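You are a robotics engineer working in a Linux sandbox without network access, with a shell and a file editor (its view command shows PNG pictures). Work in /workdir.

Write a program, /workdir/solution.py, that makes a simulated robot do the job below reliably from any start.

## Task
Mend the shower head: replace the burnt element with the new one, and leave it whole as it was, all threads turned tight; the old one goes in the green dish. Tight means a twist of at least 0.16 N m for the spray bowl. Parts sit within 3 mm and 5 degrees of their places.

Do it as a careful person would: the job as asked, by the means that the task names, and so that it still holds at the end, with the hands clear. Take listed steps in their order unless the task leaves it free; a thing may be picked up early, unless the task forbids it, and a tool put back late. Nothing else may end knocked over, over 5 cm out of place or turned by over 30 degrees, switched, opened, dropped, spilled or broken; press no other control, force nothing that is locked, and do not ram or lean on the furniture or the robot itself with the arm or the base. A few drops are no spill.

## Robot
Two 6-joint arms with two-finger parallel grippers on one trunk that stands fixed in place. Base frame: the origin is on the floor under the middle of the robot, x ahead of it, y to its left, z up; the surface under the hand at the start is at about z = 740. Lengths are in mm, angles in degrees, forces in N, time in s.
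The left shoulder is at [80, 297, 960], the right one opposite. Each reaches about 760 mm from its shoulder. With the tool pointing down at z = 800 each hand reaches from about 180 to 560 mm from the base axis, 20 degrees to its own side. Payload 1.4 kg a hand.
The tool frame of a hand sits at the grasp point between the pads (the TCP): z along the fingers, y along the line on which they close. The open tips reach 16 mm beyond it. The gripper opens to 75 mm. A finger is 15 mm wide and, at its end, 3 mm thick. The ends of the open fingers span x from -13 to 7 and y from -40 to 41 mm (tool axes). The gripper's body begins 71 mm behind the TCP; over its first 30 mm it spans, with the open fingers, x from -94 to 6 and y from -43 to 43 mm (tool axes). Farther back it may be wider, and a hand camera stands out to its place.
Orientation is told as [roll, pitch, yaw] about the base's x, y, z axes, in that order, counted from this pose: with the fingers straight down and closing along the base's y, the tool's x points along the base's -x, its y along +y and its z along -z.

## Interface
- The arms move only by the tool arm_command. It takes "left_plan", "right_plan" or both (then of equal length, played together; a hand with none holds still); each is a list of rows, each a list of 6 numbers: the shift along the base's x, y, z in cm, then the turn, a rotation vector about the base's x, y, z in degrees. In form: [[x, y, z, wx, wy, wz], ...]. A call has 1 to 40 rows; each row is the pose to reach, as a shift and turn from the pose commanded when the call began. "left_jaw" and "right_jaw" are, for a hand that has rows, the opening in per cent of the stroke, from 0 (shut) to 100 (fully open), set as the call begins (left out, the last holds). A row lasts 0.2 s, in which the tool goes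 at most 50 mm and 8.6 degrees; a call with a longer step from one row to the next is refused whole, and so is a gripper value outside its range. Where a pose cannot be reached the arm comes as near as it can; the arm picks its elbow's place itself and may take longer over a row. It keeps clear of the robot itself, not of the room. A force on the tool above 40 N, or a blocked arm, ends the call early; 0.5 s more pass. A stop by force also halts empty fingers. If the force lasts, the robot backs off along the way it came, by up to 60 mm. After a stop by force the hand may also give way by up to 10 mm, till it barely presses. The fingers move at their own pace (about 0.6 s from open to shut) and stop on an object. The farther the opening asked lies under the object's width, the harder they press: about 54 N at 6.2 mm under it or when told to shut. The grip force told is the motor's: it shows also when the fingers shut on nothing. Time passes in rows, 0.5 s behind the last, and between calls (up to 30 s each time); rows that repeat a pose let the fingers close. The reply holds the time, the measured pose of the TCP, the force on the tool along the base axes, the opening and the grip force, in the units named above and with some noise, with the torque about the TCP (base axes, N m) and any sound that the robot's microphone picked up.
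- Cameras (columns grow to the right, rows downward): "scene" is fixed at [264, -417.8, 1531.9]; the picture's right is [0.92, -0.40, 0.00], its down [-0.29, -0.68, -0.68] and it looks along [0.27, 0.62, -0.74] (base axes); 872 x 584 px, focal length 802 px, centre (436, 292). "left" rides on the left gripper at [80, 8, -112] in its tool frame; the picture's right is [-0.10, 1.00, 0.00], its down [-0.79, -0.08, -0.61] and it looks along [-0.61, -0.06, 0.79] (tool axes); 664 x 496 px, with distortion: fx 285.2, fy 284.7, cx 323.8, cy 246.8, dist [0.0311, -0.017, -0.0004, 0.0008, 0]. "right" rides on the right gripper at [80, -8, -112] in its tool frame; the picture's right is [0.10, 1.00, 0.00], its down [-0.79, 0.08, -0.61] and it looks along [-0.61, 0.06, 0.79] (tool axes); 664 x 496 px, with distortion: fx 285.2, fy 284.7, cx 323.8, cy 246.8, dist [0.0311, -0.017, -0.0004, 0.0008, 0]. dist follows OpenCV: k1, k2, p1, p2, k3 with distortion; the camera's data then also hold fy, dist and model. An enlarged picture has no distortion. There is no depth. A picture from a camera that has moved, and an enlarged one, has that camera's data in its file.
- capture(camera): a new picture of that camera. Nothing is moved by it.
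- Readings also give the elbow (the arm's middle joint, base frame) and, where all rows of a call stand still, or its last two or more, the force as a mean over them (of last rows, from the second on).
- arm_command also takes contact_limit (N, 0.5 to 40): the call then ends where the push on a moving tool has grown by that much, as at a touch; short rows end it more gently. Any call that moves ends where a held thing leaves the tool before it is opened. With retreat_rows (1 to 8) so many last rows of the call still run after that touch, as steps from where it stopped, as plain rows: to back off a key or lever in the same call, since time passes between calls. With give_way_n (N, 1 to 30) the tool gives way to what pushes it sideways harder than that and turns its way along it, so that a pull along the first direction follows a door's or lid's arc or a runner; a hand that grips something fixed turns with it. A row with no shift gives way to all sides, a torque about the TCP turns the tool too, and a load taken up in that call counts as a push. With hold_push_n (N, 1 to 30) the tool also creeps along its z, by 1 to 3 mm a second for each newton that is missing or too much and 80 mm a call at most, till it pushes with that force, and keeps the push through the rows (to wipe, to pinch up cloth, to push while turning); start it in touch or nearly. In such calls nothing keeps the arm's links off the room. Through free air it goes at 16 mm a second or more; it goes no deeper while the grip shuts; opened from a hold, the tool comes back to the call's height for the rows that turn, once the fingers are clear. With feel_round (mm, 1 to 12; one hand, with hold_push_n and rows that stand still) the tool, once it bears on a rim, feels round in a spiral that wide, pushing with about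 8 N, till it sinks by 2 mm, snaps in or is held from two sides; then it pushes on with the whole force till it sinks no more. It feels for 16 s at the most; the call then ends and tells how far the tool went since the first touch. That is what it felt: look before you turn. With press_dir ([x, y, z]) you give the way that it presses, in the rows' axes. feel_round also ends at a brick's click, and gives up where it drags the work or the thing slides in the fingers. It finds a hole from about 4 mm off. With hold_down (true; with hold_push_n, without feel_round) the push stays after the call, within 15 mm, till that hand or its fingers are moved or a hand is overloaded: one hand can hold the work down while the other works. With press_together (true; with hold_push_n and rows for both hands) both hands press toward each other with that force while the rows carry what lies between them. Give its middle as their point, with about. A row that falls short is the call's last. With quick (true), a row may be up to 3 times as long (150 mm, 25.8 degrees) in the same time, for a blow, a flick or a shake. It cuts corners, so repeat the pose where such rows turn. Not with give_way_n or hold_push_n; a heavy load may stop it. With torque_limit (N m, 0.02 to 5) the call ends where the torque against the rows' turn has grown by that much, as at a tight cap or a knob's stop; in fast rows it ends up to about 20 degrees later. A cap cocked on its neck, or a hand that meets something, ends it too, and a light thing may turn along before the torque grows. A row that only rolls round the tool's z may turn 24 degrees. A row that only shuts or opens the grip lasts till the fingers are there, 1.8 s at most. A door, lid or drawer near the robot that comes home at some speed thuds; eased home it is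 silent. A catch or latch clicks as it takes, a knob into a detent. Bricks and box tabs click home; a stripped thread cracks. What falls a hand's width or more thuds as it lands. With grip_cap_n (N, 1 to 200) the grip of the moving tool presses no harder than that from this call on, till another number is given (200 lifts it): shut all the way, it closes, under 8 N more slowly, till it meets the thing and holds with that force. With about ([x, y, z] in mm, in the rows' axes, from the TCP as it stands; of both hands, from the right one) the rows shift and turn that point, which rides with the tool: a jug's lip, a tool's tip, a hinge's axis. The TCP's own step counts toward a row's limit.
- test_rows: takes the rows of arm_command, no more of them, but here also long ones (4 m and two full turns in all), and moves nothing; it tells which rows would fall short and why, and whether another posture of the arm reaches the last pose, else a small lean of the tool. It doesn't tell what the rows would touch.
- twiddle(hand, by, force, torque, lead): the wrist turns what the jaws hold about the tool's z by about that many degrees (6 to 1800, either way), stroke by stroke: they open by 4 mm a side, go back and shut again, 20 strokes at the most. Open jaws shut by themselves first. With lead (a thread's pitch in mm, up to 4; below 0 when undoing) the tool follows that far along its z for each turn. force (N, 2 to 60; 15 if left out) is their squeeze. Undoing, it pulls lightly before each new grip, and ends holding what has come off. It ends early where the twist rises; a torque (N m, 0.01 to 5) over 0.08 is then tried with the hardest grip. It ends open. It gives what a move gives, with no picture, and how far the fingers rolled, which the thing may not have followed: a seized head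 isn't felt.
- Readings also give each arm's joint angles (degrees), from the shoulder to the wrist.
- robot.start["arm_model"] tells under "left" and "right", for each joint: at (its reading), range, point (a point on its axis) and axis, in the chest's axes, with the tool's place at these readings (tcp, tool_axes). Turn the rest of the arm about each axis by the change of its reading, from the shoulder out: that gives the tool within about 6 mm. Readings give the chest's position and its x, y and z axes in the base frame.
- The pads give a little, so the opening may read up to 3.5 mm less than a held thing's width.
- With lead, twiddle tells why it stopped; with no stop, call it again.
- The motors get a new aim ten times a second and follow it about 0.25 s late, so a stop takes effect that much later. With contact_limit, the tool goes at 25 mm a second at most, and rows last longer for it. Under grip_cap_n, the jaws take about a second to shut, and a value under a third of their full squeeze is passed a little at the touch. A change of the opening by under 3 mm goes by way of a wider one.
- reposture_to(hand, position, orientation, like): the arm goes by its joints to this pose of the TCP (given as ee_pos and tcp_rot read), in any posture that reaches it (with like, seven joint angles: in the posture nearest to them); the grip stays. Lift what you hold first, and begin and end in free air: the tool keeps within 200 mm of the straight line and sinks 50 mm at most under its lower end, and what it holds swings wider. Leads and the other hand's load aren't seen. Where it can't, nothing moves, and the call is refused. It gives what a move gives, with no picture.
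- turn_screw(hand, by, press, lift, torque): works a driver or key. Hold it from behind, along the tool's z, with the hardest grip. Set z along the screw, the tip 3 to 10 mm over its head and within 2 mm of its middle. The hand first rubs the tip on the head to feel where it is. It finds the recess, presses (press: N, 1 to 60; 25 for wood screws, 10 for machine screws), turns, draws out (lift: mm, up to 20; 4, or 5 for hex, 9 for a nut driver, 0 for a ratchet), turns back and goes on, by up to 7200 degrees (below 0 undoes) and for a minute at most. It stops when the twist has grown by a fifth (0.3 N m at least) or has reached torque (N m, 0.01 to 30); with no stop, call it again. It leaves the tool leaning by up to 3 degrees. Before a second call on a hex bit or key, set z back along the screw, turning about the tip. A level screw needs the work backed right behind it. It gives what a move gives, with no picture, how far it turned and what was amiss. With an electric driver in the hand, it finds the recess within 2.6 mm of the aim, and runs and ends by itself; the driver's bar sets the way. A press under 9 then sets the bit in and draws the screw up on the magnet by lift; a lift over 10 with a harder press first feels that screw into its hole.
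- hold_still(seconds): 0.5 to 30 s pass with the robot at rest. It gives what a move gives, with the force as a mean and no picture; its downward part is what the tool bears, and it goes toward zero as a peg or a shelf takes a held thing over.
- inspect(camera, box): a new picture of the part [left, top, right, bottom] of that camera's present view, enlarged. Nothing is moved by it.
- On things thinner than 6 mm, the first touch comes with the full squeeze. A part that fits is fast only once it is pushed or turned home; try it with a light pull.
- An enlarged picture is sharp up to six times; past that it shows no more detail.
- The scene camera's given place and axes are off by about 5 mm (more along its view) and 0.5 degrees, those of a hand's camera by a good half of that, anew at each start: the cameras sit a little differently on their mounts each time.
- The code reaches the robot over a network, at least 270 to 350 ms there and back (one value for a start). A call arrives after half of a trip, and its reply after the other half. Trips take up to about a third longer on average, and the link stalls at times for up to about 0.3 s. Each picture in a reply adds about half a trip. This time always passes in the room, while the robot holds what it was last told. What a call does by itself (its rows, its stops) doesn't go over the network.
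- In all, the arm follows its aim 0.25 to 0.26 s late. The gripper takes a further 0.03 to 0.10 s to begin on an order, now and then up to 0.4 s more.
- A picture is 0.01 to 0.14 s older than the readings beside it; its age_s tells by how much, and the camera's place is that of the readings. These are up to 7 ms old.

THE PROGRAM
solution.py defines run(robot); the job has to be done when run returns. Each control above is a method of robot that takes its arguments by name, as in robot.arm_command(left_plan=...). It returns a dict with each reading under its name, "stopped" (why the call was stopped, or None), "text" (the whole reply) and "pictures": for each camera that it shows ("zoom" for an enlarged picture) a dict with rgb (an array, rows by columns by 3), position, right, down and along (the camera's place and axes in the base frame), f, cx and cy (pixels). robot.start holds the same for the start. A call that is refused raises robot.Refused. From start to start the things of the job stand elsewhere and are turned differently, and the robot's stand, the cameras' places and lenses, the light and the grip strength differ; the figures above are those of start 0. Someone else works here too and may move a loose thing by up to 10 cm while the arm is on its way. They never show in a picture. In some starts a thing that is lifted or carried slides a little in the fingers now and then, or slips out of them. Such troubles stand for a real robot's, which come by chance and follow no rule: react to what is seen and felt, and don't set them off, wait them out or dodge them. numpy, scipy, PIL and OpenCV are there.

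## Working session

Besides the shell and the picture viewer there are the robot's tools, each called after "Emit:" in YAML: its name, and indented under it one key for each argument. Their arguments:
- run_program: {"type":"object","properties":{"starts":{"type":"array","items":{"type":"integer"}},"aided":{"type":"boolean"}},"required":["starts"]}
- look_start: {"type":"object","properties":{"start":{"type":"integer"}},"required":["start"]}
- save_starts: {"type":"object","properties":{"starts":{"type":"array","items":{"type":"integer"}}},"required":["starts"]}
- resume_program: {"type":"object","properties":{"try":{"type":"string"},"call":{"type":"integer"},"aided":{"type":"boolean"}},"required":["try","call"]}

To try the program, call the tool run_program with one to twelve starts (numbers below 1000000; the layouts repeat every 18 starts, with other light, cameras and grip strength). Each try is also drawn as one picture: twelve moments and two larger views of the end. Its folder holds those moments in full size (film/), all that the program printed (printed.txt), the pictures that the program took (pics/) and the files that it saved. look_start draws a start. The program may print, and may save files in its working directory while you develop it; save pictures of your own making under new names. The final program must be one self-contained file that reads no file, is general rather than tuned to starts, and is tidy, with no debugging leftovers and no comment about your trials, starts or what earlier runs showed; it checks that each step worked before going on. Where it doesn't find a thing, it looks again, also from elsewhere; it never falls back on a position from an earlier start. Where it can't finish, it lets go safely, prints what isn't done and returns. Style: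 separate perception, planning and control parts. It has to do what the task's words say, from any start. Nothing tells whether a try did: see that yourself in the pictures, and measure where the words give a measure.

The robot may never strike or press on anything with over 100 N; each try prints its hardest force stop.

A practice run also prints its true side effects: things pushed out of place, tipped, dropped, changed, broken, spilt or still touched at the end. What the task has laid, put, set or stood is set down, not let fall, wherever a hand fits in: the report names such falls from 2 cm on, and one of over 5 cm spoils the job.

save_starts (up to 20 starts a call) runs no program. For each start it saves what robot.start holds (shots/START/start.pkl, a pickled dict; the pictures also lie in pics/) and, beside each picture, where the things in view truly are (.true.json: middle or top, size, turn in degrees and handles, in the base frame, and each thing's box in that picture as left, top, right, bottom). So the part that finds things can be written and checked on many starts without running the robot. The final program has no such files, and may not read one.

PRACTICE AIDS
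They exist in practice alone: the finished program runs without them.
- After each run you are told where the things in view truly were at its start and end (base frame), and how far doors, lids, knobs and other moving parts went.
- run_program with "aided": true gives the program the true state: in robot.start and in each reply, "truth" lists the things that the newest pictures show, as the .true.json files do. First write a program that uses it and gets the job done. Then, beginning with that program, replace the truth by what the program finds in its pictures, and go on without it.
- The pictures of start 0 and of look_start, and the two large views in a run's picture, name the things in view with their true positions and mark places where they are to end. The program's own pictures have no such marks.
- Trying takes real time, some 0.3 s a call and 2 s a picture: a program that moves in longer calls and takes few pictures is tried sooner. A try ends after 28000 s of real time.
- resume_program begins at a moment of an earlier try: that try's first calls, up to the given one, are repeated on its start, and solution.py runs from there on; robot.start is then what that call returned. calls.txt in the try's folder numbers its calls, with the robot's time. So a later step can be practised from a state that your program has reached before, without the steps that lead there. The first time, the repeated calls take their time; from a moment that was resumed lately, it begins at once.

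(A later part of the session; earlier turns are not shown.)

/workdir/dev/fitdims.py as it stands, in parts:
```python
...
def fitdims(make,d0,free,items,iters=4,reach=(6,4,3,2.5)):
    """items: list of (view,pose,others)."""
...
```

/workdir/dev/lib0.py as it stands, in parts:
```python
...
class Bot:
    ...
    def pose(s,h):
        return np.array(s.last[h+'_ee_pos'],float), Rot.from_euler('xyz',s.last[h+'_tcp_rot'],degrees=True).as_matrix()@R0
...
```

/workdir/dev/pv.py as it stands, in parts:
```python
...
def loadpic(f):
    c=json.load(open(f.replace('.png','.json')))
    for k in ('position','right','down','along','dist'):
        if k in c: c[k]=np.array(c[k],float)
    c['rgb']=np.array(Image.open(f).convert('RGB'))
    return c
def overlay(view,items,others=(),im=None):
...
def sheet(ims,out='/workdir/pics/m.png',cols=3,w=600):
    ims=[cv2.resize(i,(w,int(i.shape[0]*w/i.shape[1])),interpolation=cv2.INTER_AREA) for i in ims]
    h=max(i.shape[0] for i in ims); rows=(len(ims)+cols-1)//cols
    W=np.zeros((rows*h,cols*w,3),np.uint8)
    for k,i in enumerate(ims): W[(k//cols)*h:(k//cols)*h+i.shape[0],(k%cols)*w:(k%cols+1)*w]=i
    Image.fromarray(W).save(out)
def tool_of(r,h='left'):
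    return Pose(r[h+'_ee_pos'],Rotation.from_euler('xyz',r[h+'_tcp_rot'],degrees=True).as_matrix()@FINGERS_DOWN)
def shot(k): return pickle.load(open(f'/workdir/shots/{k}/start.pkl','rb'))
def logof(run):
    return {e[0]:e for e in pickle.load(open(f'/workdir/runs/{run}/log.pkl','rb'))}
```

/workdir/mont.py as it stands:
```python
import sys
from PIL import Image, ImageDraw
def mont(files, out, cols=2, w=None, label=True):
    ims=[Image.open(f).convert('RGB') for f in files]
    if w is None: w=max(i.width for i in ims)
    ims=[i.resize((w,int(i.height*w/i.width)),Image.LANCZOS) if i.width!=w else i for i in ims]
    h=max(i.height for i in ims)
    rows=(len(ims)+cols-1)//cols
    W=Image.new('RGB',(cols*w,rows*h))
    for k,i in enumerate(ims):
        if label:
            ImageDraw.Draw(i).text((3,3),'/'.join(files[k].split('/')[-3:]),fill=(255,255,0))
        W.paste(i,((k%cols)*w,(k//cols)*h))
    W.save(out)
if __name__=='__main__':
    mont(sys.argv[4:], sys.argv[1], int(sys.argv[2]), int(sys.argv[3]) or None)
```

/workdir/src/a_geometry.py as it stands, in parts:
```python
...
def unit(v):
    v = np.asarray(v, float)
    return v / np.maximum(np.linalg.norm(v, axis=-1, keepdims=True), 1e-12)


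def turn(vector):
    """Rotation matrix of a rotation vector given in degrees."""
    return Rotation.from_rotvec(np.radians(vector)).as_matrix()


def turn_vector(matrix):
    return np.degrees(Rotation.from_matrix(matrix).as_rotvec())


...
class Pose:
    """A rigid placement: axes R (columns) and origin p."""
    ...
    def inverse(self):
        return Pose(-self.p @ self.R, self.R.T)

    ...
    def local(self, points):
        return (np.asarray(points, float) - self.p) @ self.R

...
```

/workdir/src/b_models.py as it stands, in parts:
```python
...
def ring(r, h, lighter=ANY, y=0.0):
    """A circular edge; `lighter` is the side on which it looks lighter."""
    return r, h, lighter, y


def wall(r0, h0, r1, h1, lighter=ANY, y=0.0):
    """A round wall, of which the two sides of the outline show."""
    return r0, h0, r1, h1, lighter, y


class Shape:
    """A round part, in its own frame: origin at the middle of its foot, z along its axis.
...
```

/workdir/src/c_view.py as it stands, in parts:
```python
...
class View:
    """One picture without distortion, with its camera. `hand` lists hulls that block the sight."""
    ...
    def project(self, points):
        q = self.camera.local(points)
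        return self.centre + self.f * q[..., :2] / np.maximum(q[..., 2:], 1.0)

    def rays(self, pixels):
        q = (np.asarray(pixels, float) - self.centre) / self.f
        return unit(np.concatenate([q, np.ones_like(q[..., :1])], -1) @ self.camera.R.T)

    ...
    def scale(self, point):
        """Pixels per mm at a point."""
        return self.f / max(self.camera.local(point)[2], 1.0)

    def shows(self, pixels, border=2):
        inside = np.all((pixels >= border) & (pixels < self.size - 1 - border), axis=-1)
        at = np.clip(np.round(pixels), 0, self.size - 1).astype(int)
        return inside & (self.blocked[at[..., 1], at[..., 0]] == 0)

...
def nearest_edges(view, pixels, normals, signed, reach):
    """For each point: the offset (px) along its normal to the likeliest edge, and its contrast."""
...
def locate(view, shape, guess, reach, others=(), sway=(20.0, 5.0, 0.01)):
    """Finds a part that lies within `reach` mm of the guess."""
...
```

```bash
cd /workdir; cat > /tmp/a.py <<'EOF'
exec(open('/workdir/dev/pv.py').read())
np.set_printoptions(precision=4)
for h in ('left','right'):
    ms=[tool_of(shot(k),h).inverse()@View(shot(k)['pictures'][h]).camera for k in range(18)]
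    print(np.mean([m.p for m in ms],0)); Rm=Rotation.from_matrix([m.R for m in ms]).mean().as_matrix(); print(Rm.T)
    print(np.std([turn_vector(m.R@Rm.T) for m in ms],0))
print(unit([-80,-8,104]),unit([-8,80,0]))
print(shot(0)['pictures']['left']['position'],shot(0)['pictures']['left']['along'])
print(shot(0)['arm_model']['left'])
L=logof('012_start15'); print(L[14][3]['text']); print(L[22][3]['text'])
EOF
python3 /tmp/a.py
```

```text
[  79.9509    7.6791 -111.971 ]
[[-0.0976  0.9952  0.0002]
 [-0.787  -0.0771 -0.6121]
 [-0.6092 -0.0599  0.7908]]
[0.0575 0.0766 0.0524]
[  80.0322   -7.8406 -111.3885]
[[ 0.0974  0.9952  0.0002]
 [-0.7871  0.0772 -0.612 ]
 [-0.6091  0.0595  0.7909]]
[0.0513 0.0685 0.066 ]
[-0.6086 -0.0609  0.7912] [-0.0995  0.995   0.    ]
[ 224.8  259.7 1142.7] [ 0.6141 -0.0719 -0.786 ]
{'at': [9.48, 5.41, 0.0, 87.13, 87.0, 89.6, 9.04], 'range': [[-148.0, 173.0], [-88.0, 118.0], [0.0, 0.0], [2.0, 175.0], [-88.0, 88.0], [2.0, 178.0], [-118.0, 118.0]], 'point': [[60.0, 300.0, -40.9], [79.7, 296.7, 0.0], [79.7, 296.7, 0.0], [104.3, 292.6, 262.8], [348.3, 251.8, 311.9], [387.9, 245.3, 238.2], [349.2, 251.5, 202.6]], 'axis': [[0.0, 0.0, -1.0], [0.1646, 0.9864, 0.0], [0.0, 0.0, 0.0], [0.1646, 0.9864, 0.0], [0.1646, 0.9864, 0.0], [0.9863, -0.1646, 0.0081], [-0.0068, 0.0083, 0.9999]], 'slides': [False, False, False, False, False, False, False], 'tcp': [306.0, 250.7, 71.3], 'tool_axes': [[-1.0, 0.0075, -0.0069], [0.0076, 0.9999, -0.0082], [0.0068, -0.0083, -0.9999]]}
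2.50 times; it has an f, cx and cy of its own
time: 32.0
left_ee_pos: [465.2, 192.7, 900.8]
left_tcp_rot: [0.8, -45.2, -0.2]
left_wrist_force: [0.1, 1.5, 2.1]
left_torque: [0.03, 0.05, 0.05]
left_width: 74.9
left_grasp_force: 0.0
left_joint angles: [18.9, 9.3, 0.0, 122.3, 5.1, 103.9, 13.4]
left_elbow: [119.3, 281.5, 1221.5]
right_ee_pos: [198.6, -380.0, 950.7]
right_tcp_rot: [-0.4, 0.4, -0.5]
right_wrist_force: [0.2, 0.3, 0.1]
right_torque: [-0.02, 0.04, -0.01]
right_width: 74.9
right_grasp_force: 0.0
right_joint angles: [-23.3, -15.6, 0.0, 124.7, 71.1, 90.5, -22.8]
right_elbow: [9.4, -277.5, 1217.1]
left joints allow a turn about the tool's z of: [130.0, -100.0]
chest position: [0.0, -0.1, 959.9]
chest axes: [[1.0, 0.0, 0.0], [0.0, 1.0, 0.0], [0.0, 0.0, 1.0]]
```

```bash
cd /workdir; cat > /tmp/a.py <<'EOF'
exec(open('/workdir/dev/pv.py').read())
from scipy.optimize import least_squares
def fingers(d,w):
    g=type('o',(),d); L=[]
    for s in (-1,1):
        P=lambda x,t,z:(x,s*(w/2+t),z)
        L+=[(P(g.xt,.7,g.zt),P(g.xt,2.3,g.zt),Z),(P(6,g.t0,14),P(6,g.t1,-6),s*Y),(P(6,g.t2,-14),P(6,g.t3,-40),s*Y),(P(g.xa,g.ya,8),P(g.xb,g.yb,-22),-s*Y)]
    return Shape(lines=L)
d=dict(xt=6,zt=16,t0=3.3,t1=6.5,t2=10,t3=22,xa=-12,xb=-39,ya=0,yb=0)
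m=tool_of(shot(15)).inverse()@View(shot(15)['pictures']['left']).camera
items=[]
for n,w in ((14,75),(17,37.7),(21,0.1)):
    v=View(loadpic(f'/workdir/runs/012_start15/pics/0{n}_zoom.png')); items.append((v,v.camera@m.inverse(),w))
ims=[overlay(v,[(fingers(d,w),t)]) for v,t,w in items]
ims+=[overlay(v,[(fingers(d,w),locate(v,fingers(d,w),t,6,sway=(4,.01,.01)).pose)]) for v,t,w in items]
sheet(ims,w=664)
EOF
python3 /tmp/a.py
```

```text
(no output)
```

View /workdir/pics/m.png

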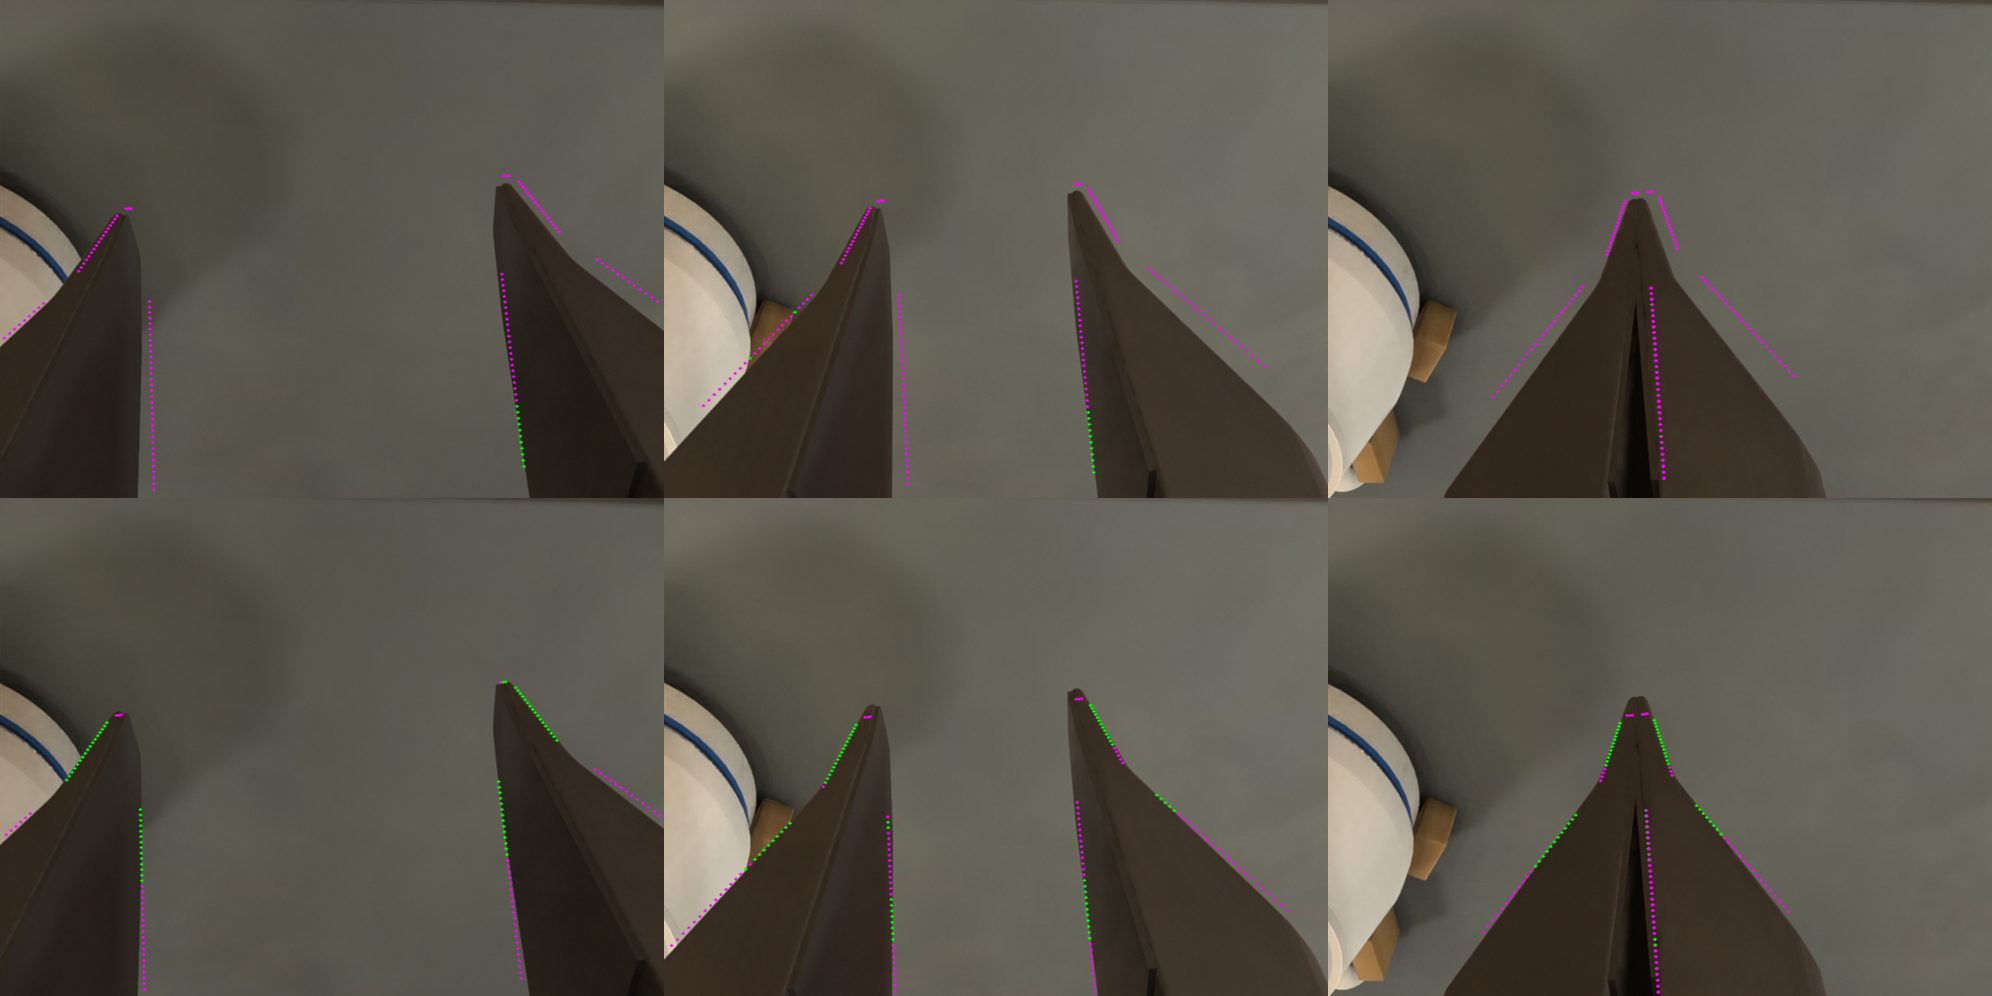

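```bash
cd /workdir; cat > /tmp/a.py <<'EOF'
exec(open('/workdir/dev/pv.py').read())
from scipy.optimize import least_squares
def flines(d,w):
    g=type('o',(),d); L=[]
    for s in (-1,1):
        P=lambda x,t,z:(x,s*(w/2+t),z)
        L+=[(P(6,.4,g.zt),P(6,1.8,g.zt),Z),(P(6,g.t0,13),P(6,g.t1,-6),s*Y),(P(6,g.t2,-14),P(6,g.t3,-38),s*Y),(P(g.xa,g.ya,8),P(g.xb,g.yb,-22),-s*Y)]
    return np.array(L,float)
def pts(d,w,ns=(3,14,18,20)*2):
    L=flines(d,w); P=[];T=[];G=[]
    for (a,b,l),n in zip(L,ns):
        P.append(a+np.outer((np.arange(n)+.5)/n,b-a)); T.append(np.tile(unit(b-a),(n,1))); G.append(np.tile(l,(n,1)))
    return map(np.concatenate,(P,T,G))
d=dict(zt=15,t0=2.8,t1=6.,t2=9,t3=19.5,xa=-12,xb=-39,ya=0,yb=0); keys=list(d)
items=[]
for k in range(18):
  for j,h in enumerate(('left','right')):
    s=shot(k); items.append((View(s['pictures'][h]),tool_of(s,h),75,2*k+j))
m=tool_of(shot(15)).inverse()@View(shot(15)['pictures']['left']).camera
for n,w in ((14,75),(17,37.6),(21,0.0)):
    v=View(loadpic(f'/workdir/runs/012_start15/pics/0{n}_zoom.png')); items.append((v,v.camera@m.inverse(),w,30))
off=np.zeros((36,6))
for v,t,w,i in items[:36]:
    off[i,:3]=t.local(locate(v,Shape(lines=flines(d,w)),t,6,sway=(3,.01,.01)).pose.p)
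app=lambda t,o: t@Pose(o[:3],turn(o[3:]))
for it,reach in enumerate((1.5,1.2,1,.8,.8)):
    data=[]
    for v,t,w,i in items:
        P,T,G=pts(d,w); ps=app(t,off[i]); px=v.project(ps.at(P))
        n=unit(v.project(ps.at(P+.1*T))-px)[:,::-1]*[1,-1]; n[np.sum((v.project(ps.at(P+.1*G))-px)*n,1)<0]*=-1
        o,c=nearest_edges(v,px,n,np.ones(len(px),bool),max(2.5,reach*v.scale(t.p)))
        wt=np.clip((c-.025)/.1,0,1)*v.shows(px)
        if w<1: wt[np.r_[35:55,90:110]]=0
        data.append((px+o[:,None]*n,n,wt))
    def res(x):
        dd=dict(zip(keys,x[:len(keys)])); o=x[len(keys):].reshape(-1,6); out=[]
        cache={}
        for (v,t,w,i),(tg,n,wt) in zip(items,data):
            if w not in cache: cache[w]=next(pts(dd,w))
            r=np.sum((tg-v.project(app(t,o[i]).at(cache[w])))*n,1)*wt
            out.append(np.sign(r)*np.sqrt(np.log1p((r/.6)**2)+1e-12))
        return np.r_[np.concatenate(out),(o/[1.8,1.8,1.8,.25,.25,.25]).ravel(),dd['ya'],dd['yb']]
    from scipy.sparse import lil_matrix
    x0=np.r_[[d[k] for k in keys],off.ravel()]
    S=lil_matrix((len(res(x0)),len(x0))); S[:,:len(keys)]=1
    for k,(v,t,w,i) in enumerate(items): S[110*k:110*k+110,len(keys)+6*i:len(keys)+6*i+6]=1
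    for k in range(216): S[110*len(items)+k,len(keys)+k]=1
    s=least_squares(res,x0,jac_sparsity=S,max_nfev=25); d=dict(zip(keys,s.x[:len(keys)])); off=s.x[len(keys):].reshape(-1,6)
    print({k:round(float(x),2) for k,x in d.items()},off.mean(0),off.std(0),np.median(np.abs(s.fun)))
print(off[::2])
ims=[overlay(v,[(Shape(lines=flines(d,w)),app(t,off[i]))]) for v,t,w,i in items[-3:]]
ims+=[cv2.resize(overlay(v,[(Shape(lines=flines(d,w)),app(t,off[i]))])[150:350,190:460],(664,496)) for v,t,w,i in items[:6]]
sheet(ims,w=600)
EOF
time python3 /tmp/a.py
```

```text
{'zt': 14.77, 't0': 3.31, 't1': 6.71, 't2': 8.63, 't3': 18.71, 'xa': -11.83, 'xb': -38.3, 'ya': 0.2, 'yb': 1.8} [-0.71 -0.12 -0.06 -0.01  0.    0.  ] [2.97 1.77 2.62 0.13 0.14 0.14] 0.14181596638569688
{'zt': 14.72, 't0': 3.29, 't1': 6.69, 't2': 8.61, 't3': 18.69, 'xa': -11.71, 'xb': -38.3, 'ya': 0.17, 'yb': 1.74} [-0.7  -0.12  0.01 -0.01  0.    0.01] [3.03 1.77 2.91 0.13 0.13 0.14] 0.1310791421187641
{'zt': 14.88, 't0': 3.36, 't1': 6.76, 't2': 8.72, 't3': 18.8, 'xa': -11.73, 'xb': -38.32, 'ya': 0.2, 'yb': 1.76} [-0.79 -0.12  0.01 -0.01  0.    0.01] [3.03 1.78 2.92 0.13 0.13 0.14] 0.12743637132529728
{'zt': 14.94, 't0': 3.4, 't1': 6.8, 't2': 8.77, 't3': 18.84, 'xa': -11.76, 'xb': -38.31, 'ya': 0.21, 'yb': 1.77} [-0.83 -0.12  0.01 -0.01 -0.    0.01] [3.04 1.78 2.92 0.13 0.13 0.14] 0.1276735264003912
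{'zt': 14.94, 't0': 3.4, 't1': 6.8, 't2': 8.77, 't3': 18.85, 'xa': -11.76, 'xb': -38.31, 'ya': 0.21, 'yb': 1.77} [-0.83 -0.12  0.01 -0.01 -0.    0.01] [3.04 1.78 2.92 0.13 0.13 0.14] 0.1268699162541373
[[-0.34 -0.43  0.91  0.05 -0.06 -0.  ]
 [-6.24 -0.72  5.99  0.18  0.26 -0.1 ]
 [-3.44  0.21 -0.68  0.14 -0.11  0.01]
 [-2.69  2.88  1.59 -0.07 -0.06 -0.08]
 [-1.72  0.31 -2.84  0.02 -0.28 -0.04]
 [-2.05 -1.32  3.13  0.12 -0.1  -0.26]
 [-2.18 -2.31  1.55 -0.13 -0.03  0.08]
 [-3.08  1.69  2.62  0.25  0.15 -0.21]
 [ 5.7  -0.09 -1.69 -0.14  0.08  0.13]
 [-4.94  1.43  3.93 -0.02  0.06 -0.02]
 [-3.23 -3.57  2.4  -0.1   0.14 -0.02]
 [ 1.78 -0.36  1.05 -0.25 -0.13 -0.  ]
 [ 0.14 -0.71 -2.07  0.12 -0.1  -0.05]
 [ 0.79 -1.56 -2.77 -0.05 -0.19  0.25]
 [-0.19 -0.96  0.31 -0.07 -0.16 -0.07]
 [-0.67 -1.15 -0.55 -0.03  0.2   0.51]
 [ 0.23 -0.48  1.49  0.15 -0.11 -0.02]
 [ 2.53 -1.62 -2.95 -0.22 -0.03  0.08]]
real	0m55.899s
user	0m50.396s
sys	0m5.436s
```

View /workdir/pics/m.png

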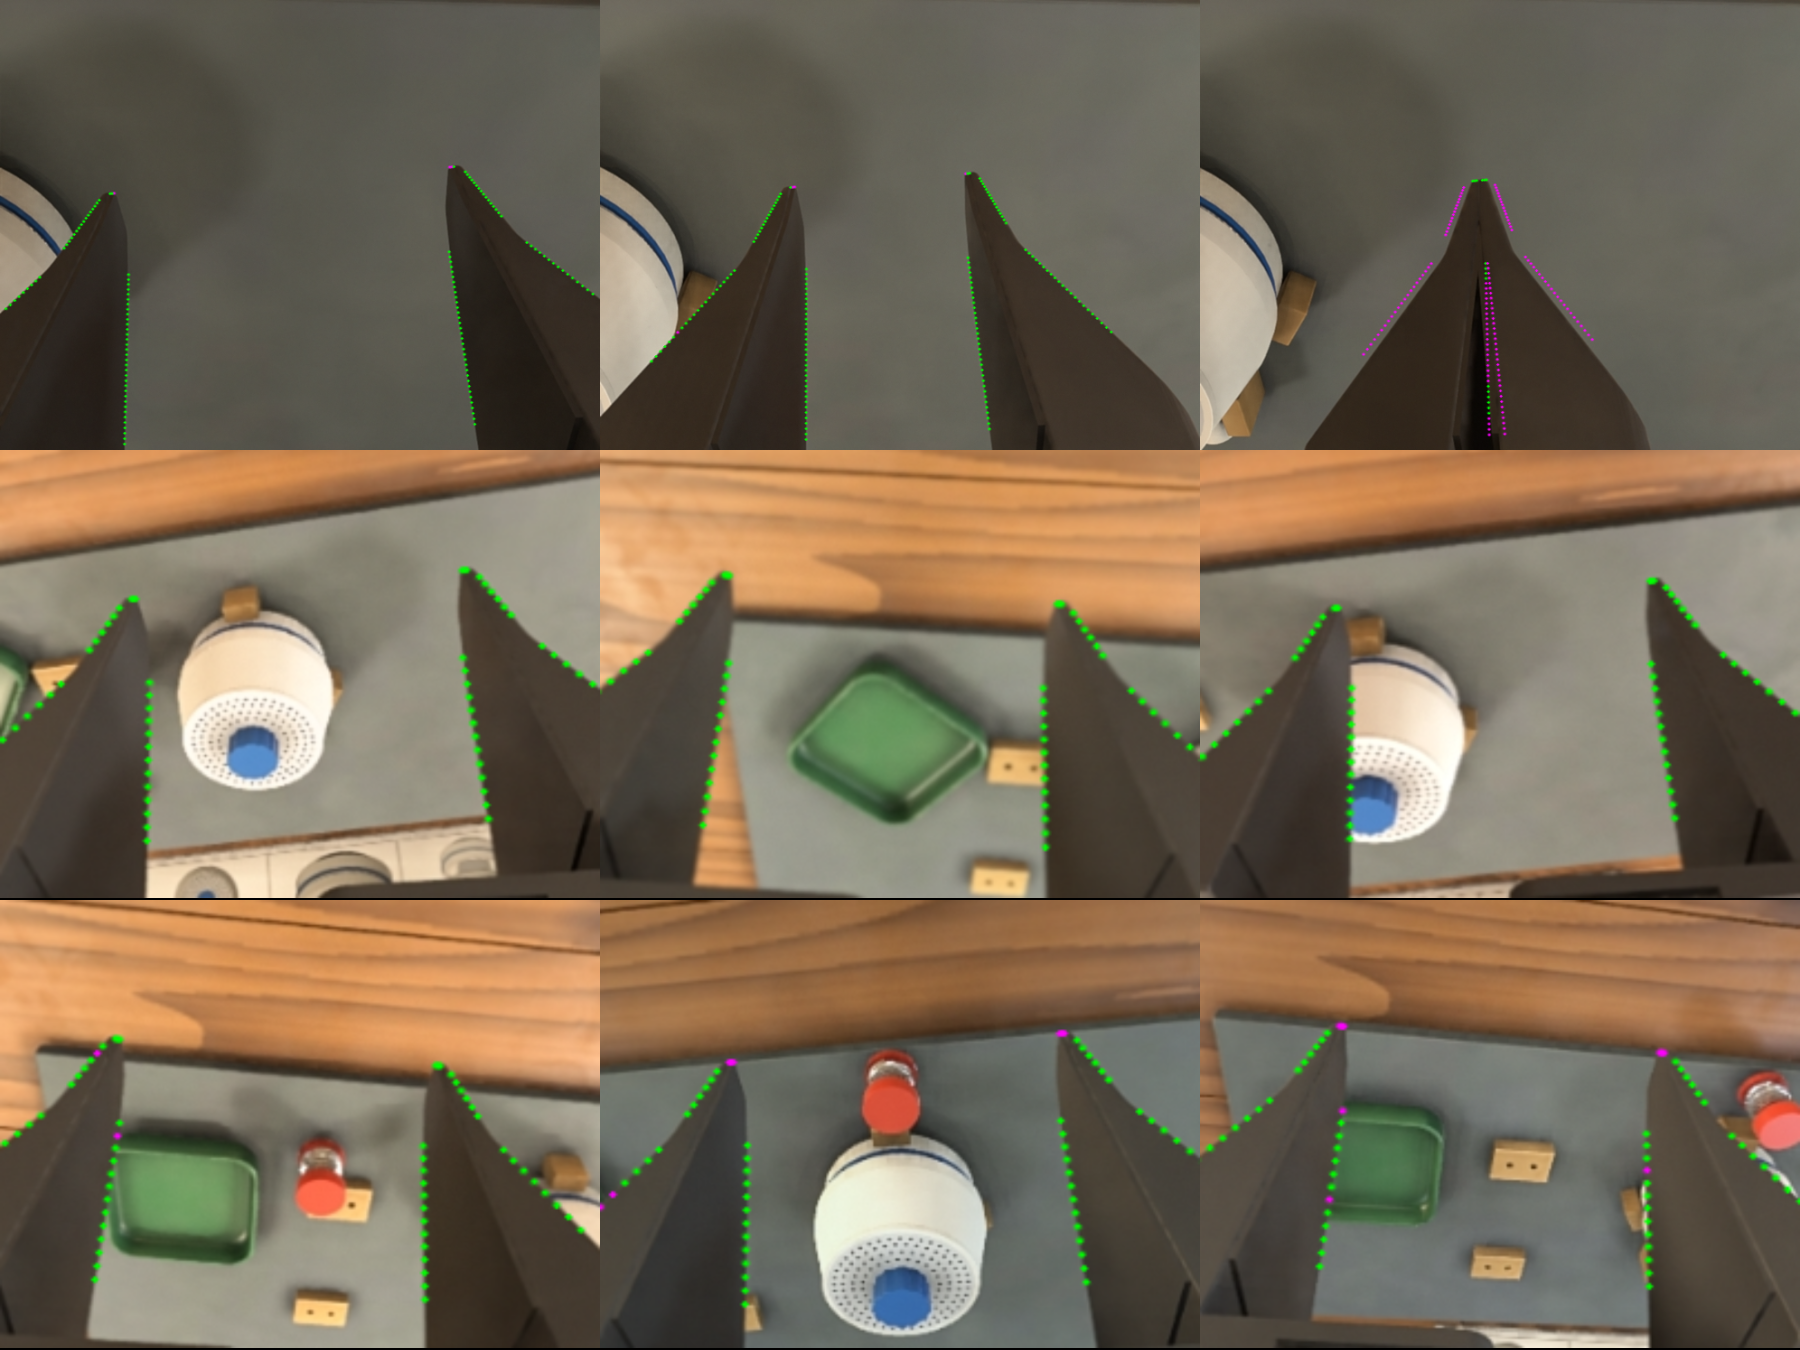

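```bash
cd /workdir; cat > /tmp/a.py <<'EOF'
exec(open('/workdir/dev/fitdims.py').read())
def element(d):
    g=type('o',(),d)
    return Shape([(0,g.a),(g.r,g.a),(g.r,g.b),(g.rc,g.b),(g.rc,g.c),(16,g.c),(16,49),(0,49)],rings=[ring(g.r,g.a),ring(g.r,g.b),ring(g.r2,g.c),ring(g.rt,g.ht)],walls=[wall(g.r,g.a,g.r,g.b),wall(16,g.c,16,48.5),wall(g.rc,g.b,g.rc,g.c)])
e=dict(r=16,a=8,b=13,rc=14.5,c=37,rt=15.8,r2=16,ht=49)
items=[]
L=logof('011_start15'); print({n:(e[1],e[3].get('left_ee_pos')) for n,e in L.items()})
for f,p in [('008_start15/pics/091',Pose([475,190,783])),('008_start15/pics/094',Pose([475,190,783])),('010_start15/pics/103',Pose([478,190,783])),('008_start15/pics/094',Pose([532,87,752])),('007_start15/pics/067',Pose([532,87,752])),('011_start15/pics/129',None)]:
    v=View(loadpic(f'/workdir/runs/{f}_zoom.png'))
    if p is None:
        p=Pose(v.camera.p+v.rays([335,300])*135-Z*35)
    fi=locate(v,element(e),p,15); print(fi.pose.p,fi.pose.axis*57.3,fi.share)
    items.append((v,fi.pose,[]))
e,poses=fitdims(element,e,['r','a','b','rc','c','rt','r2'],items,4)
def crop(v,p,im):
    c=v.project(p.at(Z*25)); r=v.scale(p.p)*32
    M=np.array([[1,0,-(c[0]-r)],[0,1,-(c[1]-r)]])*(300/r)
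    return cv2.warpAffine(im,M,(600,600))
sheet([crop(v,p,overlay(v,[(element(e),p)],o)) for (v,_,o),p in zip(items,poses)],w=600)
EOF
python3 /tmp/a.py
```

```text
{1: ('capture', None), 2: ('arm_command', [479.1, 190.0, 856.2]), 3: ('arm_command', [462.9, 189.2, 916.2]), 4: ('inspect', None), 5: ('inspect', None), 6: ('arm_command', [459.6, 190.1, 915.6]), 7: ('arm_command', [459.8, 190.0, 916.0]), 8: ('capture', None), 9: ('inspect', None), 10: ('arm_command', [460.8, 190.1, 955.6]), 11: ('inspect', None), 12: ('arm_command', [459.0, 188.0, 959.5]), 13: ('inspect', None), 14: ('arm_command', [459.1, 188.3, 959.6]), 15: ('arm_command', [530.2, 190.0, 911.1]), 16: ('inspect', None)}
[475.1  190.14 784.72] [ 1.62  0.13 57.28] 0.7855616211891174
[476.16 188.39 782.87] [ 0.97 -2.79 57.22] 0.7646545767784119
[480.31 189.22 783.23] [-1.81 -1.43 57.25] 0.6994158625602722
[522.77  82.58 745.76] [ 0.72 -2.63 57.23] 0.6142246127128601
[522.43  83.16 745.8 ] [ 1.01 -2.26 57.25] 0.5816614031791687
[461.87 189.83 870.03] [-1.48 -2.23 57.24] 0.8086310625076294
0 {'r': 16.08, 'a': 7.6, 'b': 12.42, 'rc': 13.97, 'c': 36.78, 'rt': 15.94, 'r2': 16.03} 0.404
1 {'r': 16.09, 'a': 7.58, 'b': 12.39, 'rc': 13.96, 'c': 36.73, 'rt': 15.94, 'r2': 15.99} 0.346
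2 {'r': 16.1, 'a': 7.56, 'b': 12.35, 'rc': 13.97, 'c': 36.65, 'rt': 15.93, 'r2': 15.95} 0.341
3 {'r': 16.13, 'a': 7.44, 'b': 12.24, 'rc': 14.0, 'c': 36.53, 'rt': 15.89, 'r2': 15.88} 0.311
```

View /workdir/pics/m.png

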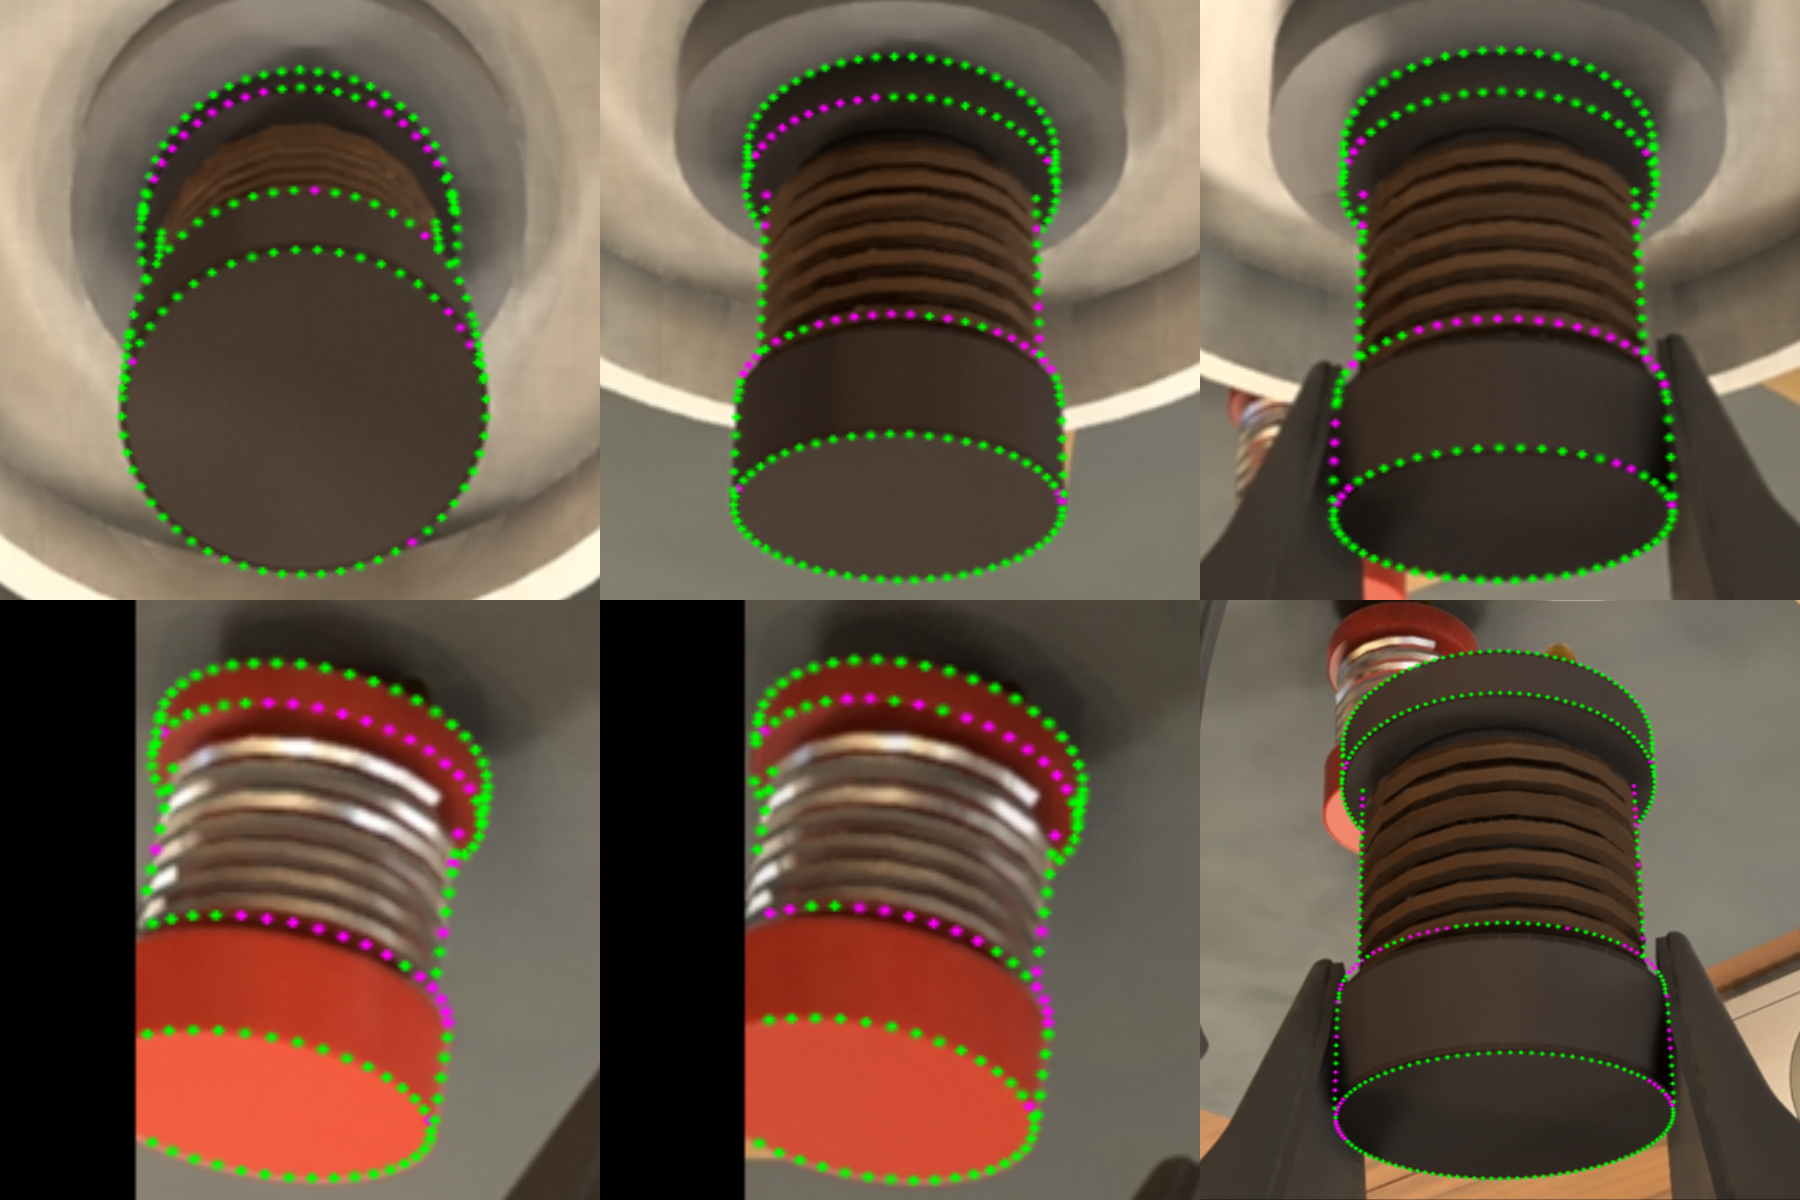

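```bash
cd /workdir; python3 mont.py pics/m.png 4 480 runs/003_start15/pics/00{8,9}_zoom.png runs/004_start15/pics/0{06,08,12,19,20,24}_zoom.png runs/006_start15/pics/0{26,29,37,43,45,47,51,52}_zoom.png
```

```text
(no output)
```

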